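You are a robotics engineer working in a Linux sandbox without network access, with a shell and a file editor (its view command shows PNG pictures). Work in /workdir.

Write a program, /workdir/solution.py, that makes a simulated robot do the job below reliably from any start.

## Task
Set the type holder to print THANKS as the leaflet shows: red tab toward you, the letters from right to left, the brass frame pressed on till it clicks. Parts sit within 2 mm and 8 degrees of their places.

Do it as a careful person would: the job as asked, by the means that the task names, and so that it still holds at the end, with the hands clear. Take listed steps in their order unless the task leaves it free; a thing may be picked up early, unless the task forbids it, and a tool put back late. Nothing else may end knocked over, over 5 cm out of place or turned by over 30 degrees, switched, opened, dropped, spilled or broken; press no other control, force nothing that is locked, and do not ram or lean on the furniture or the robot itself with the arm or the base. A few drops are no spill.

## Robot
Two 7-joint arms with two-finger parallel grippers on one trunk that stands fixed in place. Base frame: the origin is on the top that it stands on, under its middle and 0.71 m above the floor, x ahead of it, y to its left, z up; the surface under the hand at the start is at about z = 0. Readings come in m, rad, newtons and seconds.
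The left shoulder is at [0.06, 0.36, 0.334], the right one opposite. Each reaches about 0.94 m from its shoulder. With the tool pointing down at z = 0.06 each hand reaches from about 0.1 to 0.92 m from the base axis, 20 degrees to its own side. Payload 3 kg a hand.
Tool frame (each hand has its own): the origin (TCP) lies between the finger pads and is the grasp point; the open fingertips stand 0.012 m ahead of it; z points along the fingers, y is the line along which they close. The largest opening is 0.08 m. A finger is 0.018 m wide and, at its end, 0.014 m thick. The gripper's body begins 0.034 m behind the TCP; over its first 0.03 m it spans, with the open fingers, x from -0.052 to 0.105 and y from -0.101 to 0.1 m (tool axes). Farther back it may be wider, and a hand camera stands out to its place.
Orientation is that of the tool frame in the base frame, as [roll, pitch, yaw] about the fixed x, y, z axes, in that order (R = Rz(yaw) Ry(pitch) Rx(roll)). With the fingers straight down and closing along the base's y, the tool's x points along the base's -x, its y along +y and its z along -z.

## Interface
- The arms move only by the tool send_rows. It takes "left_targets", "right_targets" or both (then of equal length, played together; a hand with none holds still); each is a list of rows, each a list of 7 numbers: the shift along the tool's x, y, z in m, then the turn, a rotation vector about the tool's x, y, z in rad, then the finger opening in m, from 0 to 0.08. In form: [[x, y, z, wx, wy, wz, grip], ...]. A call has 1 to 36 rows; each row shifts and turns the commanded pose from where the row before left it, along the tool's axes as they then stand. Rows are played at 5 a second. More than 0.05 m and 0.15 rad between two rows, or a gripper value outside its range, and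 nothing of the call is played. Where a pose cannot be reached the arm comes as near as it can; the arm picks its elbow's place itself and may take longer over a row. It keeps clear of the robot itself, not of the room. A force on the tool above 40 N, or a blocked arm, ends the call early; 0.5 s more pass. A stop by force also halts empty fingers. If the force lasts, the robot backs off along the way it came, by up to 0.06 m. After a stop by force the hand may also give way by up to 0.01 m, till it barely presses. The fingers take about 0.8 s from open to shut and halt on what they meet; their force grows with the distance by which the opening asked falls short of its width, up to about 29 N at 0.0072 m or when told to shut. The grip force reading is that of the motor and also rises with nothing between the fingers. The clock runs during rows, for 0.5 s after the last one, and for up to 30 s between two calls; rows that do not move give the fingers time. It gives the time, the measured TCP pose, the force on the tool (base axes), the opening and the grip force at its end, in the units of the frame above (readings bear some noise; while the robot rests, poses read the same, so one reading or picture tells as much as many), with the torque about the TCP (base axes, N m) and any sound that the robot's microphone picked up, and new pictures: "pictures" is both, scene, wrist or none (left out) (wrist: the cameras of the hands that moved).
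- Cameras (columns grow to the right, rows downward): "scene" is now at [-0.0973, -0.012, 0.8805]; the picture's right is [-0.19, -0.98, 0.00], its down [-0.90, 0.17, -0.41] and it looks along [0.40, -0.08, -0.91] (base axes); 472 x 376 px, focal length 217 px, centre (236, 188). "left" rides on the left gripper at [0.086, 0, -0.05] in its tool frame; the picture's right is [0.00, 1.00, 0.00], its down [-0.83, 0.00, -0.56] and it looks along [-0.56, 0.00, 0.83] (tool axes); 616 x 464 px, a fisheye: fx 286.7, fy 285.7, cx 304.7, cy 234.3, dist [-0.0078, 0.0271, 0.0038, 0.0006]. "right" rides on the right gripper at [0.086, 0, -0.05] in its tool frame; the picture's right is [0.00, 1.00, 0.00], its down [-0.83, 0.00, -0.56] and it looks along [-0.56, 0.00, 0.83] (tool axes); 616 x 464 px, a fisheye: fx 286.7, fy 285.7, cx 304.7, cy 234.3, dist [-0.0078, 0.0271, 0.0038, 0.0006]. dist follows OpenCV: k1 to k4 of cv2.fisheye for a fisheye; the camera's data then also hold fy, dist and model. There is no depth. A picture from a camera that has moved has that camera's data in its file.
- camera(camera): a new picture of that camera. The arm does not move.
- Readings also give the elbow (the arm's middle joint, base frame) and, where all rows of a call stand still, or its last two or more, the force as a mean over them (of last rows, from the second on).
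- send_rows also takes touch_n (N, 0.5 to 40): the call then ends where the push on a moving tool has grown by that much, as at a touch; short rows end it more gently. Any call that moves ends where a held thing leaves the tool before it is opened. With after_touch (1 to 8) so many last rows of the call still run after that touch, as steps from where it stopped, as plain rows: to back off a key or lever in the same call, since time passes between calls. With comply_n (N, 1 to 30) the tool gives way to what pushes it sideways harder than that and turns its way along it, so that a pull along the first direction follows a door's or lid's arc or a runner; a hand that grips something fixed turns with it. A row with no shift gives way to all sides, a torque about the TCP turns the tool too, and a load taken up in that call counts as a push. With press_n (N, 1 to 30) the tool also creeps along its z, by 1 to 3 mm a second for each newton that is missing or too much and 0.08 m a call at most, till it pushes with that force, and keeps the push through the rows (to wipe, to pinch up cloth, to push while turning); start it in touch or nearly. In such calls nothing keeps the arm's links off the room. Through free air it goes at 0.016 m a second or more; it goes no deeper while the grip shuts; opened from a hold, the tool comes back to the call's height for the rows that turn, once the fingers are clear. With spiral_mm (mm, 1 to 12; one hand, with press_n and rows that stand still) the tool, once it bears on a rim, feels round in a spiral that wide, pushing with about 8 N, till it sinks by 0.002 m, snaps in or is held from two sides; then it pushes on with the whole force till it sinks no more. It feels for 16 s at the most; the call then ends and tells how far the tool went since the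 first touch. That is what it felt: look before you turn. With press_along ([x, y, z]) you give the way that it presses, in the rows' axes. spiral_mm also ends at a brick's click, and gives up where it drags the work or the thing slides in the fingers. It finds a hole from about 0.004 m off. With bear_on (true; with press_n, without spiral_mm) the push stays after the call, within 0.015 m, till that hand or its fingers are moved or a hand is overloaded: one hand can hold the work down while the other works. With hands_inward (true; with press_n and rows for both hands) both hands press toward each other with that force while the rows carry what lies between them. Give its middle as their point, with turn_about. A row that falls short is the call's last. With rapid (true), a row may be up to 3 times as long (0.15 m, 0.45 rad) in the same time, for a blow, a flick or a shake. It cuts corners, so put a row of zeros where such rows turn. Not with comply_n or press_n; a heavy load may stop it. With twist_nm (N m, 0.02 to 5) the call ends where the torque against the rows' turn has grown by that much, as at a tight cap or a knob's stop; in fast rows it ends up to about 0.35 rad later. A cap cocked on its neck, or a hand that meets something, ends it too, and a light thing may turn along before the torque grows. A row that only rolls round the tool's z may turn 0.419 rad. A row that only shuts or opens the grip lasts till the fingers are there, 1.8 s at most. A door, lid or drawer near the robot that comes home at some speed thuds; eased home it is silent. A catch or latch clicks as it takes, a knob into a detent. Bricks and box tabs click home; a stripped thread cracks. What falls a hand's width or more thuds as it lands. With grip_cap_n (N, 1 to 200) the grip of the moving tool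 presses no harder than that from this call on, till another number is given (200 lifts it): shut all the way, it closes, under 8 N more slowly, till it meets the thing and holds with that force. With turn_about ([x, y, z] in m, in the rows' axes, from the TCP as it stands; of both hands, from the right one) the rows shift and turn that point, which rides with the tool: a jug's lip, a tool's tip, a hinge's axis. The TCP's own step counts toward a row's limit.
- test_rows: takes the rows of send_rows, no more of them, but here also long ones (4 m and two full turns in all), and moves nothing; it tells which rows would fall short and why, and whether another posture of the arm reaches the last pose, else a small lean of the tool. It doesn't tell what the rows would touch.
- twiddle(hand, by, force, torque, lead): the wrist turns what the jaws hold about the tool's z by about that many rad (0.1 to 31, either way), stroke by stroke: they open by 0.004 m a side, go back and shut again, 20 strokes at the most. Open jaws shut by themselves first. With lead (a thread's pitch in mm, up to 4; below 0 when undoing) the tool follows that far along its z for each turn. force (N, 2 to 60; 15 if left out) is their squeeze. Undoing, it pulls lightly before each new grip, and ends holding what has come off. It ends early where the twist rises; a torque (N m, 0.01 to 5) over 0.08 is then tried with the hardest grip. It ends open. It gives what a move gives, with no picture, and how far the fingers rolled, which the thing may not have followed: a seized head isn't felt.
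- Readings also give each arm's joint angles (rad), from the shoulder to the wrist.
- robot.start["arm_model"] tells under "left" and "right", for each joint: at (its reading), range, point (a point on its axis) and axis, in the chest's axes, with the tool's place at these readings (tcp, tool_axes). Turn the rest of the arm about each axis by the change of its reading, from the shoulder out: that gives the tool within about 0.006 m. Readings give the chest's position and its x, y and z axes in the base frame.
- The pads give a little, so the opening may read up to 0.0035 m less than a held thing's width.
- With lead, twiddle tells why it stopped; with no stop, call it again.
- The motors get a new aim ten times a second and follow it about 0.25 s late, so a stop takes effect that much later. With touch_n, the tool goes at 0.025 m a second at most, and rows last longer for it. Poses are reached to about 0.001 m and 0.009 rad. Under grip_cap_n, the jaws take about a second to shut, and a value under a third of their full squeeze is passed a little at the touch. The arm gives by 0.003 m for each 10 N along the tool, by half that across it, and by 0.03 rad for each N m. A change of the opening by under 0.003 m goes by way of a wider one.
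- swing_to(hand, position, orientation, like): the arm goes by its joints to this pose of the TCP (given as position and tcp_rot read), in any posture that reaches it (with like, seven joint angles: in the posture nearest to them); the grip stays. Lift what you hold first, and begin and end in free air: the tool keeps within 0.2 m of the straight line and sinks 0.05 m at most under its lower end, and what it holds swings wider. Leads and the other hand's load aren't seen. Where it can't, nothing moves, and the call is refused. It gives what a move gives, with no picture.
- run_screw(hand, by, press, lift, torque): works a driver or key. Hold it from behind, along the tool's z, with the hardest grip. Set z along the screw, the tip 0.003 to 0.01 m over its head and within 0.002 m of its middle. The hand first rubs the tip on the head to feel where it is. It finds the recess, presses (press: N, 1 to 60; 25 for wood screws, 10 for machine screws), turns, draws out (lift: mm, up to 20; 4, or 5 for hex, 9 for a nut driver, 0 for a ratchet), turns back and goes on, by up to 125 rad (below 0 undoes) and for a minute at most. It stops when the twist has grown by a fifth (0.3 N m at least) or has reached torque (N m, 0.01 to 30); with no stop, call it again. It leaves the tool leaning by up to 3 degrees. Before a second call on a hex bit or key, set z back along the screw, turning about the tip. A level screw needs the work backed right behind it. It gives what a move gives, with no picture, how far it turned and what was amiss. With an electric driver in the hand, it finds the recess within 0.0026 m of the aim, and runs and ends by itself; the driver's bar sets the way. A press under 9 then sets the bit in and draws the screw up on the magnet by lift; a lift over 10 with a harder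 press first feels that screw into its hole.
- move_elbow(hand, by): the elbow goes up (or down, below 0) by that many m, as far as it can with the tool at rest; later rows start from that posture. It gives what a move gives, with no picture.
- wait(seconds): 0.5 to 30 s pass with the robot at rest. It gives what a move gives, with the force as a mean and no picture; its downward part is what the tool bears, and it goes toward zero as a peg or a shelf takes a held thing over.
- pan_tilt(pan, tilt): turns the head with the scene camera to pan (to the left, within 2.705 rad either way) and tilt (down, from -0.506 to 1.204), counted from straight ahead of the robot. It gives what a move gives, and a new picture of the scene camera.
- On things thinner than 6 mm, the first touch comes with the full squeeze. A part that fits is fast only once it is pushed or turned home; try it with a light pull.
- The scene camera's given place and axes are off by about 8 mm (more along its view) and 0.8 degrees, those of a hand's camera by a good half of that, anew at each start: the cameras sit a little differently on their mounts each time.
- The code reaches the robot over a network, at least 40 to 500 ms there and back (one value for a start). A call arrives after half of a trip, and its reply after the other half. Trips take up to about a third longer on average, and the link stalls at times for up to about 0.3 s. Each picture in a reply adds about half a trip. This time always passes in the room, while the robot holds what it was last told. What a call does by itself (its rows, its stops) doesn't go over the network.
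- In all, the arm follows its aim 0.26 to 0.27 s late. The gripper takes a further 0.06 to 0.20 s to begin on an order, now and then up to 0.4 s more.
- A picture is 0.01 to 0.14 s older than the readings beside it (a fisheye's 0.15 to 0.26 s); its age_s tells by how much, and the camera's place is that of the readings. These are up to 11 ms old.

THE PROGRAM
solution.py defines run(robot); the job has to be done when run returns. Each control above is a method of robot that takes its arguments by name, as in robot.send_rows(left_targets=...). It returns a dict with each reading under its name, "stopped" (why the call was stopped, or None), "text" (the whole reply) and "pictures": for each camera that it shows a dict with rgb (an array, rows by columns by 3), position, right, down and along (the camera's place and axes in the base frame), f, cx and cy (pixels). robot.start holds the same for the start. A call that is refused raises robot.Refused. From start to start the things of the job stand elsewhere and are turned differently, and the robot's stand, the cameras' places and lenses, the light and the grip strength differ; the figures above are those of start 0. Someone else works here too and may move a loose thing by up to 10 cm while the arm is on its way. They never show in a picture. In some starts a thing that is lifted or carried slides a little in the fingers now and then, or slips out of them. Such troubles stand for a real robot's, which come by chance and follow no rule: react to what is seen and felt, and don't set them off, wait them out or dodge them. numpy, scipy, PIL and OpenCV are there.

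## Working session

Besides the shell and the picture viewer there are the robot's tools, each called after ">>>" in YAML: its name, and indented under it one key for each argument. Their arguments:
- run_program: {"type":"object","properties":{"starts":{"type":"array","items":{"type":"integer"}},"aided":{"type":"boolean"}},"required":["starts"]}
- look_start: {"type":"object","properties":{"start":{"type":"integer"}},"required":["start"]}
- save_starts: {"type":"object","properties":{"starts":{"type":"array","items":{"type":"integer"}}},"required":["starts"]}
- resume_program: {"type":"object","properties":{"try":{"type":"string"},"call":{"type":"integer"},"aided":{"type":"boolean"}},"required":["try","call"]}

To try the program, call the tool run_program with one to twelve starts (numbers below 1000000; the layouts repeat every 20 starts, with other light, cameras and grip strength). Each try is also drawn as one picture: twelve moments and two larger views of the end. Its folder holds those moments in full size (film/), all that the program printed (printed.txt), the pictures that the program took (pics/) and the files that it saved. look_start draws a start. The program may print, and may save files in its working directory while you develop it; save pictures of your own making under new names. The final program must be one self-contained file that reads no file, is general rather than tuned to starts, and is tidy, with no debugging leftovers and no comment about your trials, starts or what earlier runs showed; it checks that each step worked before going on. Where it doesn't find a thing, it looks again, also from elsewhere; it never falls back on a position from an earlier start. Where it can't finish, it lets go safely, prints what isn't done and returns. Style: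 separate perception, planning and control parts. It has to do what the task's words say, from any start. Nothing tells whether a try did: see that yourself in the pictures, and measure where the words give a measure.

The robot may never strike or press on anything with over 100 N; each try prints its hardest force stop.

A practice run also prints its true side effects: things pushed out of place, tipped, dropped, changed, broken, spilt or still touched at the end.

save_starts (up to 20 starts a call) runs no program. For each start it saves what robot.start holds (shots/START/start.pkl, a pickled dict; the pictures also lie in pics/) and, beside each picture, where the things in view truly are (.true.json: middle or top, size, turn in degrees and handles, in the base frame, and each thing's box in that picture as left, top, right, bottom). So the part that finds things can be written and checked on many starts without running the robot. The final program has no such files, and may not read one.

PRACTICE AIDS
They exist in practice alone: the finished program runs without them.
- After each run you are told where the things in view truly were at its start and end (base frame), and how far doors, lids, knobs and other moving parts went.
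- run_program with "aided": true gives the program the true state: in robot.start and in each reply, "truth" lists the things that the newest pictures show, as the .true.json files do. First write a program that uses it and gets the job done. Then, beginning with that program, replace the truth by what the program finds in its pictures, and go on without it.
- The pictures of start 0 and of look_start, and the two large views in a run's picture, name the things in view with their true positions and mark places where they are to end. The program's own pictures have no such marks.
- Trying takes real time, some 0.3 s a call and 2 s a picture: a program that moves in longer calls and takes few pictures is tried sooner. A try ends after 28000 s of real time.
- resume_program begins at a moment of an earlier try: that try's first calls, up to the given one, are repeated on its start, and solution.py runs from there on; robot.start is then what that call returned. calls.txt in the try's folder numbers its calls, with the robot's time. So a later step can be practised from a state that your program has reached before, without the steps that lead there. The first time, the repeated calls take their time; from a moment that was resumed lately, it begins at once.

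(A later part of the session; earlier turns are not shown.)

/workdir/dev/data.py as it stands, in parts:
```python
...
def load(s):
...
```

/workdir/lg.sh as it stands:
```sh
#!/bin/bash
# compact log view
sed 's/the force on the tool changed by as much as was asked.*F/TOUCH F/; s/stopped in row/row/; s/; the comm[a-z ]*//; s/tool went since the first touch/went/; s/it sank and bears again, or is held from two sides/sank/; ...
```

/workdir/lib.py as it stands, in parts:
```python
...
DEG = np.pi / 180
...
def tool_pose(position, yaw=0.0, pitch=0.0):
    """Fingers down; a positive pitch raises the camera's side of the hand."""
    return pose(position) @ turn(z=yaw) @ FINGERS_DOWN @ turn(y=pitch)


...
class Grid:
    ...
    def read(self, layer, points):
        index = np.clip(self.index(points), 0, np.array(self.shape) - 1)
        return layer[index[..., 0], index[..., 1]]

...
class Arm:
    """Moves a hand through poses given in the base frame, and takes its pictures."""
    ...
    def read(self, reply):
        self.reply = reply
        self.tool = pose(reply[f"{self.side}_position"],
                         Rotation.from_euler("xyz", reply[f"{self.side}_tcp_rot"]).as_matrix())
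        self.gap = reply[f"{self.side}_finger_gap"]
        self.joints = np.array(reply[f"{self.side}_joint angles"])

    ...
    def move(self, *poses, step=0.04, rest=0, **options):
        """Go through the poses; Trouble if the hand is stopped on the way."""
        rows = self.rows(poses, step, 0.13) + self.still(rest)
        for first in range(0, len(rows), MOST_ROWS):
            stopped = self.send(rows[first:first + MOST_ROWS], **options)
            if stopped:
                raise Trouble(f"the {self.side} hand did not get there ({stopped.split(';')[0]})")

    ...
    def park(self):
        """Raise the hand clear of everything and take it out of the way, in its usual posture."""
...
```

```bash
cd /workdir; for s in 1 5; do echo "== $s"; ./lg.sh 018_start$s 210 | grep -E "SCENE|PLAN|TROUBLE|END|READ|test:|out of reach|FAILED"; done
```

```text
== 1
[54 82s] SCENE filled set() holder [238.6,-63.2,34.1] -92.7 frame [161.6,-59.5,26.6] None@459,97,10t90 None@186,96,12t103 None@299,111,13t103 H@457,58,12t0 E@320,-37,24t0 A@459,-175,12t0 S@320,-4,24t0 L@380,-10
[58 122s]   READ None -> K
[61 129s]   READ None -> T
[65 142s] PLAN block T tilt103 left c1.5 w20/32 y-85p38>y-90p-37 lean28 rest0 at [397.2,19.6]
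[80 163s] PLAN block T tilt0 left c0.7 w20/32 y-90p-0>y-3p0 SEAT
[101 193s] PLAN block H tilt0 left c2.7 w20/35 y-97p5>y-166p5 lean0 rest0 at [358.2,-173.7]
[115 215s] PLAN block H tilt0 left c0.6 w20/32 y-76p-0>y-93p0 SEAT
[135 241s] PLAN block A tilt0 left c0.8 w20/32 y29p-0>y-93p0 SEAT
[154 272s] PLAN block S tilt0 left c0.5 w20/32 y-91p-10>y-105p-10 lean0 rest0 at [388.1,-175.1]
[170 296s] PLAN block None tilt90 left c0.7 w26/38 y-9p-0>y-30p-0 lean0 rest90 at [328.2,-172.3]
[172 303s] TROUBLE the block is not where it was
[172 303s]   v21 again block FAILED truth letter n [-28.5,-61.4,0.1] tilt 90
[200 349s] SCENE filled {0,1,2} holder [237.4,-62.2,33.8] -93.1 frame [161.1,-59.3,26.3] None@487,158,11t89 None@186,96,13t102 E@320,-37,24t0 L@380,-100,24t0 S@388,-174,24t0
[204 374s]   READ None -> K
[208 392s] PLAN block None tilt89 left c0.8 w26/38 y-3p-6>y-90p-5 lean0 rest90 at [328.3,-157.4]
[225 420s]   READ None -> N
[226 420s] PLAN block N tilt91 left c2.6 w20/32 y-90p31>y-105p-40 lean20 rest0 at [396.9,19.5]
[240 442s] PLAN block N tilt0 left c0.6 w20/32 y-105p0>y-93p0 SEAT
[258 469s] TROUBLE the N does not sit in its pocket
[286 514s] SCENE filled {0,1,2,3} holder [237.6,-61.4,33.7] -93.1 frame [161.1,-59.2,26.0] None@186,96,13t102 E@320,-37,24t0 L@380,-100,24t0 S@389,-174,24t0
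[290 543s]   READ None -> K
[294 556s]   test: left hand would fall short: row 3,4,5,6,7,8,9,10,11,12 (row 3: the arm would meet the robot's body; short by 0.079 m and 0.541 rad; another posture of the arm re
[295 556s]   test: left hand would fall short: row 3,4,5,6,7,8 (row 3: the arm would meet the robot's body; short by 0.079 m and 0.541 rad; no clear posture reaches the last pose from 
[296 556s]   test: right hand would fall short: row 2,3,4 (row 2: joint 2,4 at its end (1 is at the shoulder); short by 0.036 m and 0.087 rad; another posture of the arm reaches the last
[297 556s]   test: right hand would fall short: row 2,3,4 (row 2: joint 2,4 at its end (1 is at the shoulder); short by 0.036 m and 0.087 rad; another posture of the arm reaches the last
[298 556s]   test: right hand would fall short: row 4,5,6 (row 4: joint 1,2 at its end (1 is at the shoulder); short by 0.014 m and 0.035 rad; another posture of the arm reaches the last
[299 556s]   test: right hand would fall short: row 4,5,6 (row 4: joint 1,2 at its end (1 is at the shoulder); short by 0.014 m and 0.035 rad; another posture of the arm reaches the last
[299 556s] TROUBLE there is no way to take the block
[325 605s] SCENE filled {0,1,2,3} holder [237.7,-61.3,34.2] -93.1 frame [161.2,-58.9,26.5] None@186,96,13t103 E@320,-36,24t0 S@389,-174,24t0 L@380,-100,24t0
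[329 629s]   READ None -> K
[333 645s]   test: left hand would fall short: row 3,4,5,6,7,8,9,10,11,12,13 (row 3: the arm would meet the robot's body; short by 0.075 m and 0.541 rad; another posture of the ar
[334 645s]   test: left hand would fall short: row 3,4,5,6,7,8 (row 3: the arm would meet the robot's body; short by 0.075 m and 0.541 rad; no clear posture reaches the last pose from 
[335 645s] PLAN block K tilt104 right c2.3 w20/35 y109p-1>y120p-2 lean0 rest103 at [328.4,-157.3]
[349 676s] PLAN block K tilt104 right c2.3 w20/32 y121p44>y180p-32 lean28 rest0 at [337.0,22.5]
[362 695s] PLAN block K tilt0 right c0.6 w20/32 y90p-0>y87p0 SEAT
[381 728s] PLAN block S tilt0 left c0.6 w20/32 y-104p0>y-93p0 SEAT
[399 760s] PLAN frame None tilt1 left c1.6 w54/66 y-93p0>y-93p0 SEAT
[420 788s] END real 947 s
== 5
[54 112s] SCENE filled set() holder [310.9,179.0,34.0] -96.6 frame [222.8,109.9,26.6] None@513,-28,13t102 None@503,18,11t89 N@501,145,12t0 E@380,140,24t0 S@398,264,12t0 L@443,80,24t0 T@287,48,24t0 H@426,-15,24t
[55 112s] PLAN holder None tilt0 right c1.3 w48/60 y83p-5>y90p-5 lean0 rest0 at [310.6,163.8]
[70 160s] PLAN block T tilt0 right c0.6 w20/32 y146p0>y90p-0 SEAT
[91 199s] PLAN block H tilt0 right c0.6 w20/32 y119p0>y90p-0 SEAT
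[112 240s]   READ None -> K
[118 263s]   READ None -> A
[121 275s] PLAN block A tilt90 right c1.5 w26/31 y-11p-10>y-15p-10 lean0 rest90 at [439.3,4.5]
[139 310s] PLAN block A tilt89 left c2.4 w26/38 y-195p-14>y-105p55 lean20 rest0 at [334.3,19.8]
[156 353s] PLAN block A tilt0 right c2.2 w20/32 y255p-0>y90p-0 SEAT
[168 381s]   >> right hand out of reach,approached as far as the arm can: row 18 (row 18: joint 1,2 at its end (1 is at the shoulder); shor F [[0.1,-0.9,0.2]]
[168 381s] TROUBLE the right hand did not get there (out of reach)
[203 458s] SCENE filled {0,1} holder [309.8,163.1,34.2] -90.0 frame [223.1,109.8,27.0] None@513,-28,13t102 E@380,140,24t0 N@501,145,12t0 S@398,264,12t0 A@331,13,24t0 L@443,80,24t0
[204 458s] PLAN block A tilt0 right c2.3 w20/32 y254p-10>y90p-10 SEAT
[212 505s]   >> right hand out of reach,approached as far as the arm can: row 24 (row 24: joint 1,2 at its end (1 is at the shoulder); shor F [[0.2,-0.9,-0.1]]
[212 505s] TROUBLE the right hand did not get there (out of reach)
[213 506s]   >> right hand out of reach,approached as far as the arm can: row 1 (row 1: joint 1,2 at its end (1 is at the shoulder); short  F [[-0.5,0.3,0.5]]
[213 506s] TROUBLE the right hand did not get there (out of reach)
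[245 578s] SCENE filled {0,1} holder [309.8,163.2,33.8] -90.1 frame [222.8,109.9,26.3] None@513,-28,13t102 None@308,152,44t73 E@380,140,24t0 L@443,80,24t0 N@501,145,12t0 S@398,264,12t0
[248 601s]   READ None -> K
[249 601s]   test: right hand would fall short: row 3,4,5 (row 3: joint 1 at its end (1 is at the shoulder); short by 0.061 m and 0.332 rad; another posture of the arm reaches the last po
[250 601s]   test: right hand would fall short: row 3,4,5 (row 3: joint 1 at its end (1 is at the shoulder); short by 0.034 m and 0.192 rad; another posture of the arm reaches the last po
[251 601s]   test: right hand would fall short: row 3,4 (row 3: joint 1 at its end (1 is at the shoulder); short by 0.155 m and 0.733 rad; another posture of the arm reaches the last pose)
[252 601s]   test: right hand would fall short: row 3,4,5,6,7 (row 3: joint 1,2 at its end (1 is at the shoulder); short by 0.023 m and 0.052 rad; another posture of the arm reaches th
[253 601s]   test: right hand would fall short: row 3,4,5,6 (row 3: joint 1,2 at its end (1 is at the shoulder); short by 0.023 m and 0.052 rad; another posture of the arm reaches the l
[254 601s]   test: right hand would fall short: row 3,4,5,6 (row 3: joint 1,2 at its end (1 is at the shoulder); short by 0.026 m and 0.07 rad; another posture of the arm reaches the la
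[255 601s]   test: right hand would fall short: row 3,4,5,6 (row 3: joint 1,2 at its end (1 is at the shoulder); short by 0.026 m and 0.07 rad; another posture of the arm reaches the la
[256 601s] PLAN frame None tilt1 right c3.5 w54/66 y90p-10>y90p-10 lean0 rest0 at [238.3,61.9]
[264 628s] TROUBLE the frame is not held as it should be
[295 693s] SCENE filled {0,1} holder [310.0,163.3,34.1] -90.0 frame [233.3,80.5,26.7] None@513,-28,13t102 A@308,153,44t72 E@380,140,24t0 L@443,80,24t0 N@501,145,12t0 S@398,264,12t0
[296 693s] PLAN block A tilt72 right c2.9 w20/32 y87p16>y45p-39 lean16 rest0 at [439.4,19.8]
[310 742s] PLAN block A tilt0 right c0.9 w20/32 y44p10>y90p10 SEAT
[332 795s] PLAN block N tilt0 left c0.3 w20/32 y-25p-5>y-90p-5 lean0 rest0 at [454.4,4.8]
[349 829s] PLAN block N tilt0 right c0.6 w20/32 y180p-0>y90p-0 SEAT
[371 876s]   READ None -> K
[372 876s] PLAN block K tilt103 right c2.5 w20/35 y161p22>y-17p22 lean0 rest103 at [379.4,4.9]
[390 923s] PLAN block K tilt103 left c1.3 w20/32 y-19p-18>y-90p57 lean28 rest0 at [304.4,5.0]
[408 959s] PLAN block K tilt0 right c0.7 w20/32 y180p-0>y90p-0 SEAT
[429 1003s] PLAN block S tilt0 right c0.8 w20/32 y15p-5>y90p-5 SEAT
[450 1044s] PLAN frame None tilt1 right c1.0 w54/66 y90p-0>y90p-0 SEAT
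[471 1085s] END real 1122 s
```

View /workdir/runs/018_start5/film.png

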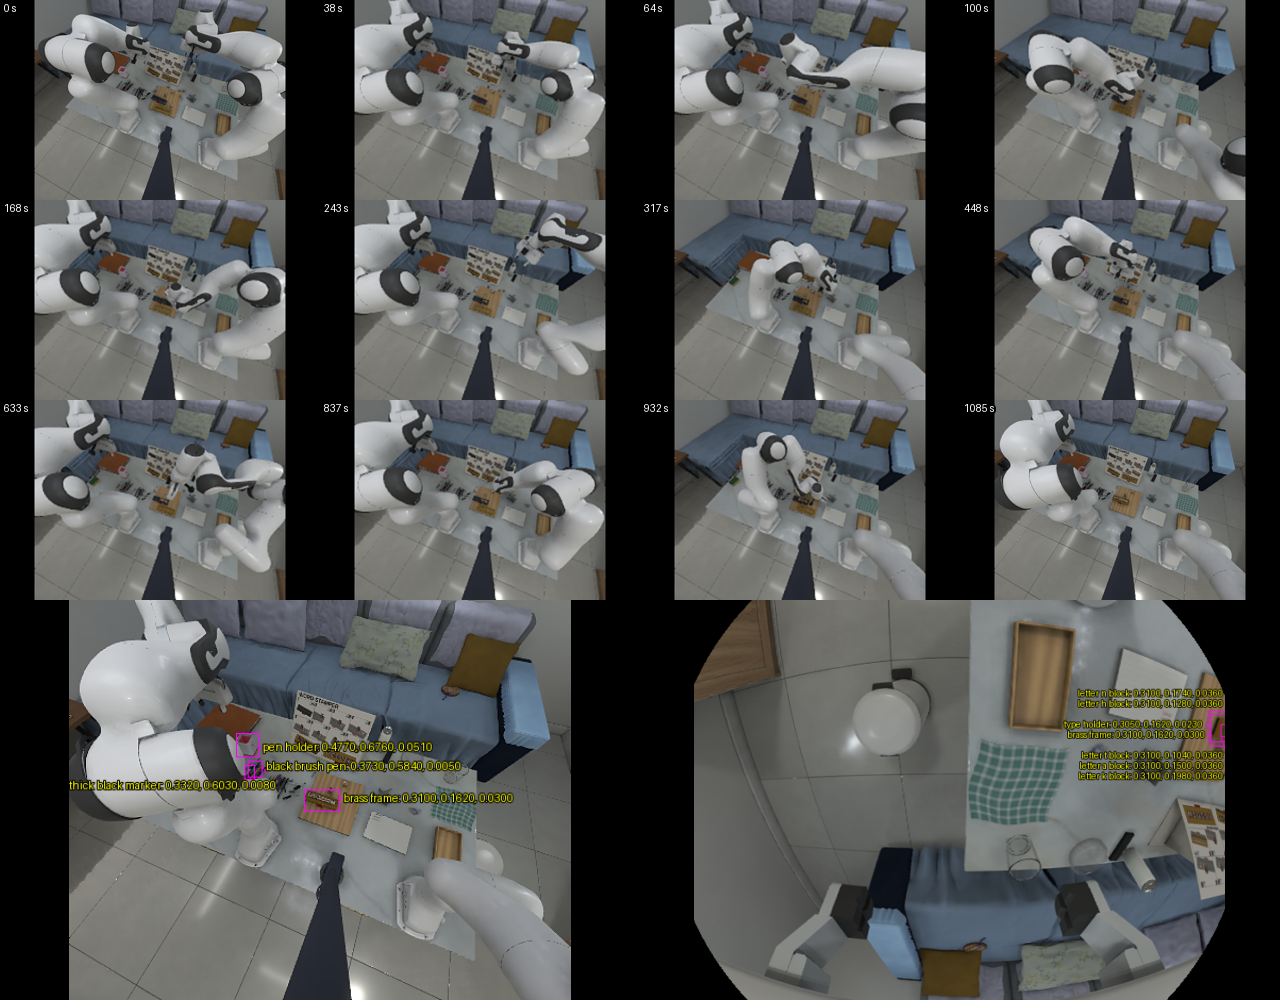

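```bash
cd /workdir && for s in 17 2 9 13; do echo "== $s"; ./lg.sh 018_start$s 190 | grep -E "SCENE|PLAN|TROUBLE|END|test:|out of reach|FAILED"; done; echo; ./lg.sh 018_start1 190 | sed -n '/240 442s/,/258 469s\] TR/p';  ./lg.sh 018_start5 190 | sed -n '/256 601s/,/264 628s\] TR/p'; ./lg.sh 018_start17 190 | grep -B4 "not held"
```

```text
== 17
[54 87s] SCENE filled set() holder [249.9,59.9,34.0] -90.0 frame [155.9,137.6,24.0] None@343,259,10t89 K@455,127,12t0 S@407,-93,12t0 E@330,90,24t0 H@306,-9,24t0 L@393,30,24t0 N@257,-69,24t0 
[58 107s]   test: left hand would fall short: row 5,6,7,8 (row 5: the arm would meet the robot's body; short by 0.11 m and 0.541 rad; no clear posture reaches the last pose from here; i
[60 107s]   test: left hand would fall short: row 6,7,8 (row 6: the arm would meet the robot's body; short by 0.043 m and 0.244 rad; no clear posture reaches the last pose from here; it 
[62 107s]   test: left hand would fall short: row 6,7,8 (row 6: the arm would meet the robot's body; short by 0.049 m and 0.262 rad; no clear posture reaches the last pose from here; it 
[64 107s]   test: left hand would fall short: row 6,7,8 (row 6: the arm would meet the robot's body; short by 0.034 m and 0.209 rad; no clear posture reaches the last pose from here; it 
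[66 107s]   test: left hand would fall short: row 6,7,8 (row 6: the arm would meet the robot's body; short by 0.05 m and 0.244 rad; no clear posture reaches the last pose from here; it d
[68 107s]   test: left hand would fall short: row 6,7,8 (row 6: the arm would meet the robot's body; short by 0.05 m and 0.227 rad; no clear posture reaches the last pose from here; it d
[70 107s]   test: left hand would fall short: row 5,6,7 (row 5: the arm would meet the robot's body; short by 0.081 m and 0.384 rad; no clear posture reaches the last pose from here; it 
[72 107s] PLAN block T tilt89 left c2.5 w20/25 y-120p-29>y-210p56 lean4 rest0 at [179.4,-30.5]
[87 134s]   test: left hand would fall short: row 1,2,3,4,5,6 (row 1: the arm would meet the robot's body; short by 0.001 m and 0.541 rad; another posture of the arm reaches the last 
[88 134s]   test: left hand would fall short: row 1,2,3,4,5 (row 1: the arm would meet the robot's body; short by 0.001 m and 0.541 rad; another posture of the arm reaches the last pos
[89 134s]   test: left hand would fall short: row 1,2,3,4,5,9,10,11 (row 1: the arm would meet the robot's body; short by 0.001 m and 0.593 rad; another posture of the arm reaches t
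[90 134s]   test: left hand would fall short: row 1,2,3,4,5 (row 1: the arm would meet the robot's body; short by 0.001 m and 0.593 rad; another posture of the arm reaches the last pos
[94 145s]   test: right hand would fall short: row 2,3,4 (row 2: the arm would meet the robot's body; short by 0.013 m and 0.017 rad; another posture of the arm reaches the last pose)
[95 145s]   test: right hand would fall short: row 2,3,4 (row 2: the arm would meet the robot's body; short by 0.013 m and 0.017 rad; another posture of the arm reaches the last pose)
[96 145s]   test: right hand would fall short: row 2,3,4,5,6,7,8,9,10 (row 2: joint 2,4 at its end (1 is at the shoulder); short by 0.029 m and 0.122 rad; another posture of the a
[97 145s]   test: right hand would fall short: row 2,3,4,5,6 (row 2: joint 2,4 at its end (1 is at the shoulder); short by 0.029 m and 0.122 rad; another posture of the arm reaches th
[98 145s]   test: right hand would fall short: row 4 (row 4: the arm would meet the robot's body; short by 0.079 m and 0.14 rad; another posture of the arm reaches the last pose)
[99 145s]   test: right hand would fall short: row 4 (row 4: the arm would meet the robot's body; short by 0.079 m and 0.14 rad; another posture of the arm reaches the last pose)
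[100 145s]   test: left hand would fall short: row 2,3,4,5,6,7,8,9,10 (row 2: the arm would meet the robot's body; short by 0.067 m and 0.175 rad; another posture of the arm reaches
[101 145s]   test: left hand would fall short: row 2,3,4,5,6 (row 2: the arm would meet the robot's body; short by 0.067 m and 0.175 rad; another posture of the arm reaches the last pos
[102 145s]   test: left hand would fall short: row 4 (row 4: the arm would meet the robot's body; short by 0.135 m and 0.367 rad; another posture of the arm reaches the last pose)
[103 145s]   test: left hand would fall short: row 4 (row 4: the arm would meet the robot's body; short by 0.135 m and 0.367 rad; another posture of the arm reaches the last pose)
[104 145s] PLAN block T tilt0 left c0.8 w20/32 y-24p10>y-90p10 SEAT
[127 186s] PLAN block H tilt0 right c0.6 w20/32 y168p0>y90p-0 SEAT
[146 220s] PLAN block A tilt0 right c0.6 w20/32 y161p0>y90p-0 SEAT
[164 249s] PLAN block N tilt0 right c0.7 w20/32 y221p-5>y90p-5 SEAT
[171 261s] TROUBLE the block is not held as it should be
[202 314s] SCENE filled {0,1,2} holder [249.3,60.5,34.1] -90.5 frame [155.9,137.9,24.6] None@242,-96,10t90 E@330,90,24t0 K@455,127,12t0 S@407,-93,12t0 L@393,30,24t0 None@266,-8,19t13
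[206 343s]   test: left hand would fall short: row 10 (row 10: the arm would meet the robot's body; short by 0.029 m and 0.0 rad; another posture of the arm reaches the last pose)
[208 343s]   test: left hand would fall short: row 9,10,11 (row 9: joint 1 at its end (1 is at the shoulder); short by 0.004 m and 0.052 rad; no clear posture reaches the last pose from h
[210 343s]   test: left hand would fall short: row 9,10,11 (row 9: joint 1,7 at its end (1 is at the shoulder); short by 0.004 m and 0.035 rad; no clear posture reaches the last pose fro
[212 343s] PLAN block N tilt91 left c2.5 w20/32 y-75p36>y-105p-39 lean16 rest0 at [373.9,150.1]
[229 377s] PLAN block N tilt0 right c0.6 w20/32 y74p0>y89p0 SEAT
[251 412s] PLAN block K tilt0 right c0.3 w20/32 y200p30>y180p30 lean0 rest0 at [404.1,-44.9]
[264 434s] PLAN block K tilt0 right c0.6 w20/32 y90p-0>y90p0 SEAT
[283 464s] PLAN block S tilt0 right c1.1 w20/32 y108p10>y90p10 SEAT
[301 492s] PLAN frame None tilt12 right c1.6 w54/66 y86p-6>y90p-10 SEAT
[324 527s] END real 669 s
== 2
[54 111s] SCENE filled set() holder [249.9,59.9,34.0] -90.1 frame [172.8,60.0,26.5] None@310,-98,12t103 E@330,90,24t0 T@457,-94,12t0 S@325,21,24t0 H@474,45,12t0 L@393,30,24t0 A@469,182,12t0 
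[55 111s] PLAN block T tilt0 right c2.6 w20/32 y239p5>y90p5 SEAT
[75 179s] PLAN block H tilt0 right c0.1 w20/32 y13p-5>y180p-5 lean0 rest0 at [404.4,-44.8]
[89 209s] PLAN block H tilt0 right c0.6 w20/32 y90p-0>y90p-0 SEAT
[107 245s] PLAN block A tilt0 right c0.1 w20/32 y141p20>y90p16 lean4 rest0 at [404.4,-44.8]
[122 272s] PLAN block A tilt0 right c0.6 w20/32 y180p0>y90p-0 SEAT
[145 322s] PLAN block N tilt104 left c0.0 w20/32 y-71p4>y-180p3 lean0 rest103 at [404.4,-44.8]
[160 362s] PLAN block N tilt103 right c1.6 w20/32 y180p38>y135p-37 lean28 rest0 at [389.4,-29.8]
[176 393s] PLAN block N tilt0 right c0.6 w20/32 y52p0>y90p-0 SEAT
[197 437s]   test: left hand would fall short: row 4,6,7,8,9,10,11,12,13,14 (row 4: joint 2,4 at its end (1 is at the shoulder); short by 0.082 m and 0.506 rad; another posture of
[198 437s]   test: left hand would fall short: row 4,6,7,8 (row 4: joint 2,4 at its end (1 is at the shoulder); short by 0.082 m and 0.506 rad; another posture of the arm reaches the la
[199 437s] PLAN block K tilt0 left c2.1 w20/32 y-263p5>y-90p5 SEAT
[203 452s]   >> left hand out of reach,approached as far as the arm can: row 1 (row 1: joint 3,7 at its end (1 is at the shoulder); short b F [[0.2,-0.5,-0.3]]
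[203 452s] TROUBLE the left hand did not get there (out of reach)
[233 524s] SCENE filled {0,1,2,3} holder [249.4,59.2,33.2] -90.4 frame [172.4,59.7,25.9] E@330,90,24t0 S@325,21,24t0 L@393,30,24t0 K@216,-53,24t0
[234 524s]   test: left hand would fall short: row 4,5,6,7,8,9,10,11,12,13,14 (row 4: the arm would meet the robot's body; short by 0.083 m and 0.524 rad; another posture of the a
[235 524s]   test: left hand would fall short: row 4,5,6,7,8 (row 4: the arm would meet the robot's body; short by 0.083 m and 0.524 rad; another posture of the arm reaches the last pos
[236 524s]   test: right hand would fall short: row 4 (row 4: the arm would meet the robot's body; short by 0.046 m and 0.122 rad; another posture of the arm reaches the last pose)
[237 524s]   test: right hand would fall short: row 4 (row 4: the arm would meet the robot's body; short by 0.046 m and 0.122 rad; another posture of the arm reaches the last pose)
[238 524s]   test: right hand would fall short: row 4 (row 4: the arm would meet the robot's body; short by 0.061 m and 0.157 rad; another posture of the arm reaches the last pose)
[239 524s]   test: right hand would fall short: row 4 (row 4: the arm would meet the robot's body; short by 0.061 m and 0.157 rad; another posture of the arm reaches the last pose)
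[240 524s] PLAN block K tilt0 left c0.0 w20/32 y-172p0>y-180p0 lean0 rest0 at [404.3,-45.3]
[258 585s] PLAN block K tilt0 right c2.3 w20/32 y91p-0>y270p0 SEAT
[267 604s] TROUBLE the right hand did not get there (row 10 (right hand): the held thing left the tool)
[297 666s] SCENE filled {0,1,2,3} holder [249.8,59.3,33.6] -90.3 frame [172.9,60.0,26.4] E@330,90,24t0 S@325,21,24t0 K@394,-36,24t0 L@393,30,24t0
[298 666s] PLAN block K tilt0 right c2.3 w20/32 y103p-0>y270p0 SEAT
[314 718s] PLAN block S tilt0 right c0.7 w20/32 y134p0>y90p0 SEAT
[332 758s] PLAN frame None tilt0 right c1.3 w54/66 y90p0>y89p0 SEAT
[354 798s] END real 913 s
== 9
[54 96s] SCENE filled set() holder [311.5,-2.7,34.0] -86.6 frame [219.6,92.3,26.6] K@395,177,16t44 None@296,159,13t101 E@390,32,24t0 S@431,-81,24t0 T@503,35,12t0 N@474,109,24t0 L@456,-24,24t
[55 96s] PLAN block T tilt0 right c0.7 w20/32 y2p-5>y93p-5 SEAT
[79 160s] PLAN block H tilt0 left c0.6 w20/32 y-34p0>y-87p0 SEAT
[105 214s] PLAN block A tilt101 right c2.4 w20/32 y74p36>y-15p-37 lean28 rest0 at [243.8,-51.9]
[119 242s]   >> right hand out of reach,approached as far as the arm can: row 1 (row 1: joint 1,7 at its end (1 is at the shoulder); short  F [[-0.9,-1.0,0]]
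[120 244s]   >> right hand out of reach,approached as far as the arm can: row 1 (row 1: joint 1,7 at its end (1 is at the shoulder); short  F [[-0.7,-0.2,-0.4]]
[122 249s] PLAN block A tilt0 left c0.6 w20/32 y-105p-0>y-87p0 SEAT
[143 283s] PLAN block N tilt0 left c0.0 w20/32 y-5p0>y-90p0 lean0 rest0 at [382.2,-103.6]
[160 317s] PLAN block N tilt0 right c0.6 w20/32 y180p-0>y93p-0 SEAT
[181 360s] PLAN block K tilt44 left c0.7 w20/32 y-55p11>y-210p55 lean0 rest0 at [246.5,-96.8]
[197 386s] PLAN block K tilt0 left c0.6 w20/32 y-30p0>y-87p0 SEAT
[219 438s] PLAN block S tilt0 right c0.6 w20/32 y67p-0>y94p-0 SEAT
[235 466s] PLAN frame None tilt1 right c1.1 w54/66 y99p-0>y94p-0 SEAT
[255 497s] END real 584 s
== 13
[54 83s] SCENE filled set() holder [317.6,85.9,34.0] -91.9 frame [240.5,88.4,26.4] K@512,-10,17t33 None@396,242,13t102 E@399,113,24t0 None@460,294,12t102 A@504,277,12t0 S@392,-16,24t0 L@460,
[55 83s] PLAN block T tilt0 right c0.6 w20/32 y87p-0>y-2p0 SEAT
[80 149s] PLAN block H tilt103 left c0.7 w20/32 y-76p22>y-105p22 lean0 rest103 at [454.1,-8.8]
[93 171s]   test: left hand would fall short: row 7 (row 7: joint 5 at its end (1 is at the shoulder); short by 0.046 m and 0.0 rad; no clear posture reaches the last pose from here; it do
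[95 171s]   test: left hand would fall short: row 6,7,8 (row 6: joint 5 at its end (1 is at the shoulder); short by 0.013 m and 0.157 rad; no clear posture reaches the last pose from her
[97 171s] PLAN block H tilt102 left c2.3 w20/32 y-104p-22>y75p56 lean24 rest0 at [385.6,188.6]
[114 204s] PLAN block H tilt0 right c0.6 w20/32 y165p0>y88p-0 SEAT
[135 246s] PLAN block A tilt0 left c1.4 w20/32 y-185p20>y-92p20 SEAT
[156 283s] PLAN block N tilt103 left c0.1 w20/32 y-108p2>y-105p2 lean0 rest103 at [454.1,-8.8]
[169 306s]   test: left hand would fall short: row 7 (row 7: joint 5 at its end (1 is at the shoulder); short by 0.045 m and 0.017 rad; no clear posture reaches the last pose from here; it 
[171 306s]   test: left hand would fall short: row 6,7,8 (row 6: joint 5 at its end (1 is at the shoulder); short by 0.014 m and 0.157 rad; no clear posture reaches the last pose from her
[173 306s] PLAN block N tilt103 left c2.4 w20/32 y-105p-23>y75p56 lean24 rest0 at [385.6,188.6]
[190 338s] PLAN block N tilt0 right c0.6 w20/32 y166p0>y88p-0 SEAT
[210 371s] PLAN block K tilt33 right c1.2 w20/32 y61p0>y88p-0 SEAT
[228 400s] PLAN block S tilt0 right c0.6 w20/32 y81p0>y88p-0 SEAT
[246 427s] PLAN frame None tilt1 right c1.7 w54/66 y88p0>y88p-0 SEAT
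[265 455s] END real 593 s

[240 442s] PLAN block N tilt0 left c0.6 w20/32 y-105p0>y-93p0 SEAT
[242 446s]   v28 again block 0.88 [-0.5,0,0] [0,0,-0.2] truth letter n [0.1,-0.9,0] tilt 0
[249 455s]   v29 held 0.90 [0.2,0.1,-0.8] [0,-1.0,0] gap 19.3 truth letter n [0.5,-0.8,0.4] tilt 0
[249 455s]   v30 again holder 0.84 [0.5,0.1,0] [0,0,0] truth type hol [5.4,-0.7,-0.2] tilt 0
[255 466s]   >> the left went: [0.0001,0.0015,-0.0001] | row 4 (left hand): sankF [[-0.4,0.1,0.2]]
[255 466s]   pressed [0,1.3,0.7] False
[258 469s]   v31 again holder 0.83 [-1.2,0.1,0] [0,0,0] truth type hol [5.6,-0.6,-0.2] tilt 0
[258 469s]   pocket 3 None
[258 469s] TROUBLE the N does not sit in its pocket
[256 601s] PLAN frame None tilt1 right c3.5 w54/66 y90p-10>y90p-10 lean0 rest0 at [238.3,61.9]
[258 618s]   v20 again frame 0.80 [0.8,0,0] [0,0,0] truth brass fr [-0.1,0.7,-0.7] tilt 0
[264 628s] TROUBLE the frame is not held as it should be
[163 249s]   v15 again holder 0.93 [0.1,-0.1,0] [0,0,0] truth type hol [3.8,0.2,0] tilt 0
[163 249s]   pocket 2 ('A',(1.0))
[164 249s] PLAN block N tilt0 right c0.7 w20/32 y221p-5>y90p-5 SEAT
[166 254s]   v16 again block 0.86 [0.8,0,0] [0,0,-0.3] truth letter n [-0.7,-0.6,0] tilt 0
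[171 261s] TROUBLE the block is not held as it should be
```

```bash
cd /workdir && cp solution.py dev/sol018.py && cat lib.py > solution.py && cat >> solution.py <<'EOF'

def run(robot):
    arms={s:Arm(robot,s) for s in ('right','left')}
    def show(a,tag):
        r=a.reply; t=[l for l in r.get('text','').split('\n') if 'reach' in l or 'elbow' in l.lower()[:30] and not l.startswith(('left_','right_'))]
        print(f"{tag:34s} t{r['time_s']:.0f} q",np.round(np.degrees(a.joints)).astype(int).tolist(),'elbow',np.round(r[a.side+'_elbow'],2).tolist(),'z%.2f'%a.tool[2,3],[x[:150] for x in t])
    def go(a,x,y,yaw,p=0,z=.13):
        try: a.move(tool_pose((x,y,z),yaw*DEG,p*DEG))
        except Trouble: pass
        show(a,f'{a.side} {x} {y} y{yaw} p{p}')
    def up(a,by=.3):
        a.read(robot.move_elbow(hand=a.side,by=by)); show(a,'  elbow up')
    for a in arms.values(): a.park(); show(a,'park')
    print(np.round(np.degrees(robot.start['arm_model']['right']['range'])).tolist())
    a=arms['right']
    for elbow in (0,1):
        go(a,.334,.02,100,z=.3); go(a,.334,.02,255)
        if elbow: up(a)
        go(a,.31,.15,90)
        if elbow: up(a)
        go(a,.40,-.05,180); go(a,.31,.15,90); go(a,.243,-.05,-15,-37)
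        if elbow: up(a)
        go(a,.243,-.05,-15,-37,.38)
        if elbow: up(a)
        go(a,.33,.0,90,0,.3)
        up(a)
        a.park(); show(a,'park')
    a=arms['left']
    go(a,.3,0,-90,z=.3); go(a,.216,-.053,-263,5); up(a); go(a,.25,.09,-90); up(a); go(a,.34,.26,-120,-29); up(a); go(a,.18,-.03,-210,56); up(a); go(a,.18,-.03,-110,0); up(a)
    a.park(); show(a,'park')
EOF
```

```text
(no output)
```

>>> run_program:
  starts: [5]
  aided: true

```text
start 5: the program ran to its end; ended at 141 s after 44 calls; force stops 0; side effects: none; picture: runs/019_start5/film.png
truly, at the start (base frame, m): type holder middle [0.306, 0.18, 0.023], turned -97.0 degrees; letter t block middle [0.287, 0.048, 0.026], turned -34.0 degrees; letter h block middle [0.426, -0.014, 0.026], turned -61.0 degrees; letter a block middle [0.505, 0.019, 0.01], turned 89.0 degrees; letter n block middle [0.501, 0.145, 0.014], turned 64.0 degrees; letter k block middle [0.515, -0.028, 0.012], turned -106.0 degrees; letter s block middle [0.398, 0.264, 0.014], turned 14.0 degrees; brass frame middle [0.223, 0.11, 0.02], turned -90.0 degrees; flask lid middle [0.767, -0.038, 0.147], turned -90.0 degrees; long grey twin marker cap middle [0.363, 0.427, 0.012], turned -88.0 degrees; sketching pencil guard middle [0.373, 0.409, 0.004], turned -90.0 degrees; charcoal pencil guard middle [0.369, 0.443, 0.004], turned -88.0 degrees; long red twin marker cap middle [0.362, 0.434, 0.005], turned -88.0 degrees; blue gel pen cap middle [0.35, 0.416, 0.009], turned -89.0 degrees; long fine liner cap middle [0.361, 0.401, 0.005], turned -90.0 degrees; long black twin marker cap middle [0.362, 0.381, 0.004], turned -90.0 degrees
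truly, at the end (base frame, m): type holder middle [0.306, 0.18, 0.023], turned -97.0 degrees; letter t block middle [0.287, 0.048, 0.026], turned -34.0 degrees; letter h block middle [0.426, -0.014, 0.026], turned -61.0 degrees; letter a block middle [0.505, 0.019, 0.01], turned 89.0 degrees; letter n block middle [0.501, 0.145, 0.014], turned 64.0 degrees; letter k block middle [0.515, -0.028, 0.012], turned -106.0 degrees; letter s block middle [0.398, 0.264, 0.014], turned 14.0 degrees; brass frame middle [0.223, 0.11, 0.02], turned -90.0 degrees; pen holder middle [0.477, 0.676, 0.051], turned -83.0 degrees; thick black marker middle [0.332, 0.603, 0.008], turned -97.0 degrees; pen button middle [0.346, 0.619, 0.004], slid to -0.0 (shut 0.0, open 0.005); black double marker middle [0.367, 0.572, 0.005], turned -99.0 degrees; black brush pen middle [0.373, 0.584, 0.005], turned -98.0 degrees; long double marker cap middle [0.302, 0.583, 0.006], turned 81.0 degrees; peach gel pen middle [0.346, 0.565, 0.005], turned -99.0 degrees; olive gel pen middle [0.333, 0.629, 0.004], turned -94.0 degrees
truly, parts that move: pen button slides from 0 (shut) to 5 (open) mm: -0 at the start, -0 to -0 on the way, -0 at the end
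reach, approached as far as the arm can: row 1']
right 0.243 -0.05 y-15 p-37        t85 q [32, -49, 38, 153, -9, 60, 80] elbow [-0.14, -0.42, 0.59] z0.38 []
  elbow up                         t87 q [56, -40, 18, 151, -28, 66, 96] elbow [-0.04, -0.46, 0.63] z0.38 ['right hand out of reach, approached as far as the arm can: row 1']
right 0.33 0.0 y90 p0              t91 q [91, -18, -37, 139, -13, 56, -27] elbow [0.11, -0.4, 0.65] z0.30 []
  elbow up                         t92 q [72, -16, -19, 140, -6, 55, -32] elbow [0.08, -0.38, 0.66] z0.30 ['right hand out of reach, approached as far as the arm can: row 1']
park                               t98 q [20, -53, -43, 137, -33, 87, -8] elbow [-0.12, -0.49, 0.57] z0.42 []
left 0.3 0 y-90 p0                 t102 q [27, -20, 29, 142, 11, 56, -42] elbow [0.01, 0.34, 0.66] z0.30 []
left 0.216 -0.053 y-263 p5         t108 q [45, 4, 24, 152, -1, 20, -194] elbow [0.1, 0.27, 0.64] z0.13 []
  elbow up                         t109 q [45, 4, 24, 152, -1, 20, -194] elbow [0.1, 0.27, 0.64] z0.13 ['left hand out of reach, approached as far as the arm can: row 1']
left 0.25 0.09 y-90 p0             t114 q [34, -12, 24, 168, 13, 23, -44] elbow [0.05, 0.33, 0.66] z0.13 []
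  elbow up                         t116 q [34, -12, 24, 168, 12, 23, -44] elbow [0.05, 0.33, 0.66] z0.13 ['left hand out of reach, approached as far as the arm can: row 1']
left 0.34 0.26 y-120 p-29          t118 q [12, -10, -2, 166, 41, 44, -145] elbow [0.08, 0.36, 0.66] z0.13 []
  elbow up                         t119 q [12, -11, -2, 166, 40, 43, -145] elbow [0.08, 0.36, 0.66] z0.13 ['left hand out of reach, approached as far as the arm can: row 1']
left 0.18 -0.03 y-210 p56          t124 q [-4, -60, 110, 168, 7, -17, -96] elbow [-0.22, 0.26, 0.47] z0.13 []
  elbow up                         t126 q [-16, -48, 128, 162, 58, -24, -142] elbow [-0.18, 0.22, 0.51] z0.13 ['left hand out of reach, approached as far as the arm can: row 1']
left 0.18 -0.03 y-110 p0           t128 q [-4, -56, 118, 161, 54, -5, -133] elbow [-0.22, 0.26, 0.48] z0.13 ["left hand out of reach, approached as far as the arm can: row 2 (row 2: the arm would meet the robot's body; short by 0.0 m and 0.105 rad)"]
  elbow up                         t130 q [-3, -54, 108, 166, 10, -6, -98] elbow [-0.21, 0.27, 0.5] z0.13 ['left hand out of reach, approached as far as the arm can: row 1']
park                               t140 q [-20, -36, -16, 139, -10, 77, -31] elbow [-0.07, 0.34, 0.64] z0.42 []
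```

```bash
cd /workdir && cut -c1-230 runs/019_start5/printed.txt | head -26; python - <<'EOF'
import pickle,numpy as np
st=pickle.load(open('/workdir/shots/5/start.pkl','rb'))
np.set_printoptions(precision=4,suppress=True,linewidth=200)
for k,v in st['arm_model']['right'].items(): print(k,np.array(v).tolist())
print(st['chest position'])
EOF
```

```text
park                               t5 q [1, -43, -32, 138, -21, 81, -20] elbow [-0.1, -0.41, 0.61] z0.42 []
park                               t9 q [-20, -36, -16, 138, -9, 77, -31] elbow [-0.06, 0.34, 0.64] z0.42 []
[[-164.0, 164.0], [-99.0, 99.0], [-164.0, 164.0], [6.0, 174.0], [-164.0, 164.0], [-33.0, 179.0], [-209.0, 119.0]]
right 0.334 0.02 y100 p0           t13 q [53, -11, 1, 136, 1, 55, -47] elbow [0.07, -0.34, 0.66] z0.30 []
right 0.334 0.02 y255 p0           t18 q [53, 8, 1, 143, -1, 28, -201] elbow [0.14, -0.26, 0.64] z0.13 []
right 0.31 0.15 y90 p0             t24 q [85, 22, -21, 123, 13, 37, -35] elbow [0.11, -0.18, 0.6] z0.13 []
right 0.4 -0.05 y180 p0            t27 q [56, 7, -14, 146, 4, 28, -141] elbow [0.14, -0.27, 0.64] z0.13 []
right 0.31 0.15 y90 p0             t31 q [85, 22, -21, 123, 13, 36, -35] elbow [0.11, -0.17, 0.6] z0.13 []
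right 0.243 -0.05 y-15 p-37        t37 q [-7, -26, 83, 164, -31, 22, 119] elbow [-0.06, -0.26, 0.62] z0.13 []
right 0.243 -0.05 y-15 p-37        t40 q [32, -50, 38, 153, -9, 60, 80] elbow [-0.14, -0.42, 0.59] z0.38 []
right 0.33 0.0 y90 p0              t44 q [62, -15, -9, 140, -3, 55, -35] elbow [0.07, -0.37, 0.66] z0.30 []
  elbow up                         t45 q [62, -15, -9, 140, -3, 55, -35] elbow [0.07, -0.36, 0.66] z0.30 ['right hand out of reach, approached as far as the arm can: row 1']
park                               t50 q [15, -49, -41, 137, -30, 85, -12] elbow [-0.11, -0.46, 0.59] z0.42 []
right 0.334 0.02 y100 p0           t54 q [70, -12, -15, 136, -4, 55, -43] elbow [0.08, -0.36, 0.66] z0.30 []
right 0.334 0.02 y255 p0           t60 q [75, 8, -20, 144, 6, 29, -206] elbow [0.12, -0.25, 0.63] z0.13 []
  elbow up                         t61 q [75, 8, -20, 144, 6, 29, -205] elbow [0.12, -0.25, 0.63] z0.13 ['right hand out of reach, approached as far as the arm can: row 1']
right 0.31 0.15 y90 p0             t67 q [103, 26, -39, 123, 26, 39, -44] elbow [0.07, -0.16, 0.59] z0.13 []
  elbow up                         t68 q [95, 24, -31, 123, 20, 38, -40] elbow [0.09, -0.17, 0.59] z0.13 ['right hand out of reach, approached as far as the arm can: row 1']
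right 0.4 -0.05 y180 p0            t72 q [67, 7, -24, 145, 6, 28, -143] elbow [0.13, -0.27, 0.64] z0.13 []
right 0.31 0.15 y90 p0             t75 q [93, 24, -29, 123, 19, 37, -39] elbow [0.09, -0.16, 0.6] z0.13 []
right 0.243 -0.05 y-15 p-37        t82 q [-7, -26, 83, 164, -30, 22, 119] elbow [-0.06, -0.26, 0.62] z0.13 []
  elbow up                         t83 q [-7, -26, 83, 164, -31, 22, 119] elbow [-0.06, -0.26, 0.62] z0.13 ['right hand out of reach, approached as far as the arm can: row 1']
right 0.243 -0.05 y-15 p-37        t85 q [32, -49, 38, 153, -9, 60, 80] elbow [-0.14, -0.42, 0.59] z0.38 []
  elbow up                         t87 q [56, -40, 18, 151, -28, 66, 96] elbow [-0.04, -0.46, 0.63] z0.38 ['right hand out of reach, approached as far as the arm can: row 1']
right 0.33 0.0 y90 p0              t91 q [91, -18, -37, 139, -13, 56, -27] elbow [0.11, -0.4, 0.65] z0.30 []
  elbow up                         t92 q [72, -16, -19, 140, -6, 55, -32] elbow [0.08, -0.38, 0.66] z0.30 ['right hand out of reach, approached as far as the arm can: row 1']
at [0.53233, 0.40806, 0.07714, 1.45316, -0.03211, 1.28142, 0.61156]
range [[-2.86234, 2.86234], [-1.72788, 1.72788], [-2.86234, 2.86234], [0.10472, 3.03687], [-2.86234, 2.86234], [-0.57596, 3.12414], [-3.64774, 2.07694]]
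point [[0.06, -0.36, 0.0], [0.06, -0.36, 0.0], [0.1681, -0.2964, 0.2901], [0.2299, -0.2526, 0.2574], [0.5519, -0.0297, 0.2269], [0.5519, -0.0297, 0.2269], [0.6239, 0.0208, 0.1199]]
axis [[0.0, 0.0, 1.0], [-0.5075, 0.8617, 0.0], [0.342, 0.2014, 0.9179], [-0.5669, 0.8232, 0.0306], [0.7844, 0.5507, -0.2853], [-0.5747, 0.8184, -0.0002], [0.0001, -0.0001, -1.0]]
slides [False, False, False, False, False, False, False]
tcp [0.6239, 0.0208, 0.0199]
tool_axes [[-1.0, -0.0006, -0.0001], [-0.0006, 1.0, -0.0001], [0.0001, -0.0001, -1.0]]
[-0.0001, 0.0, 0.3341]
```

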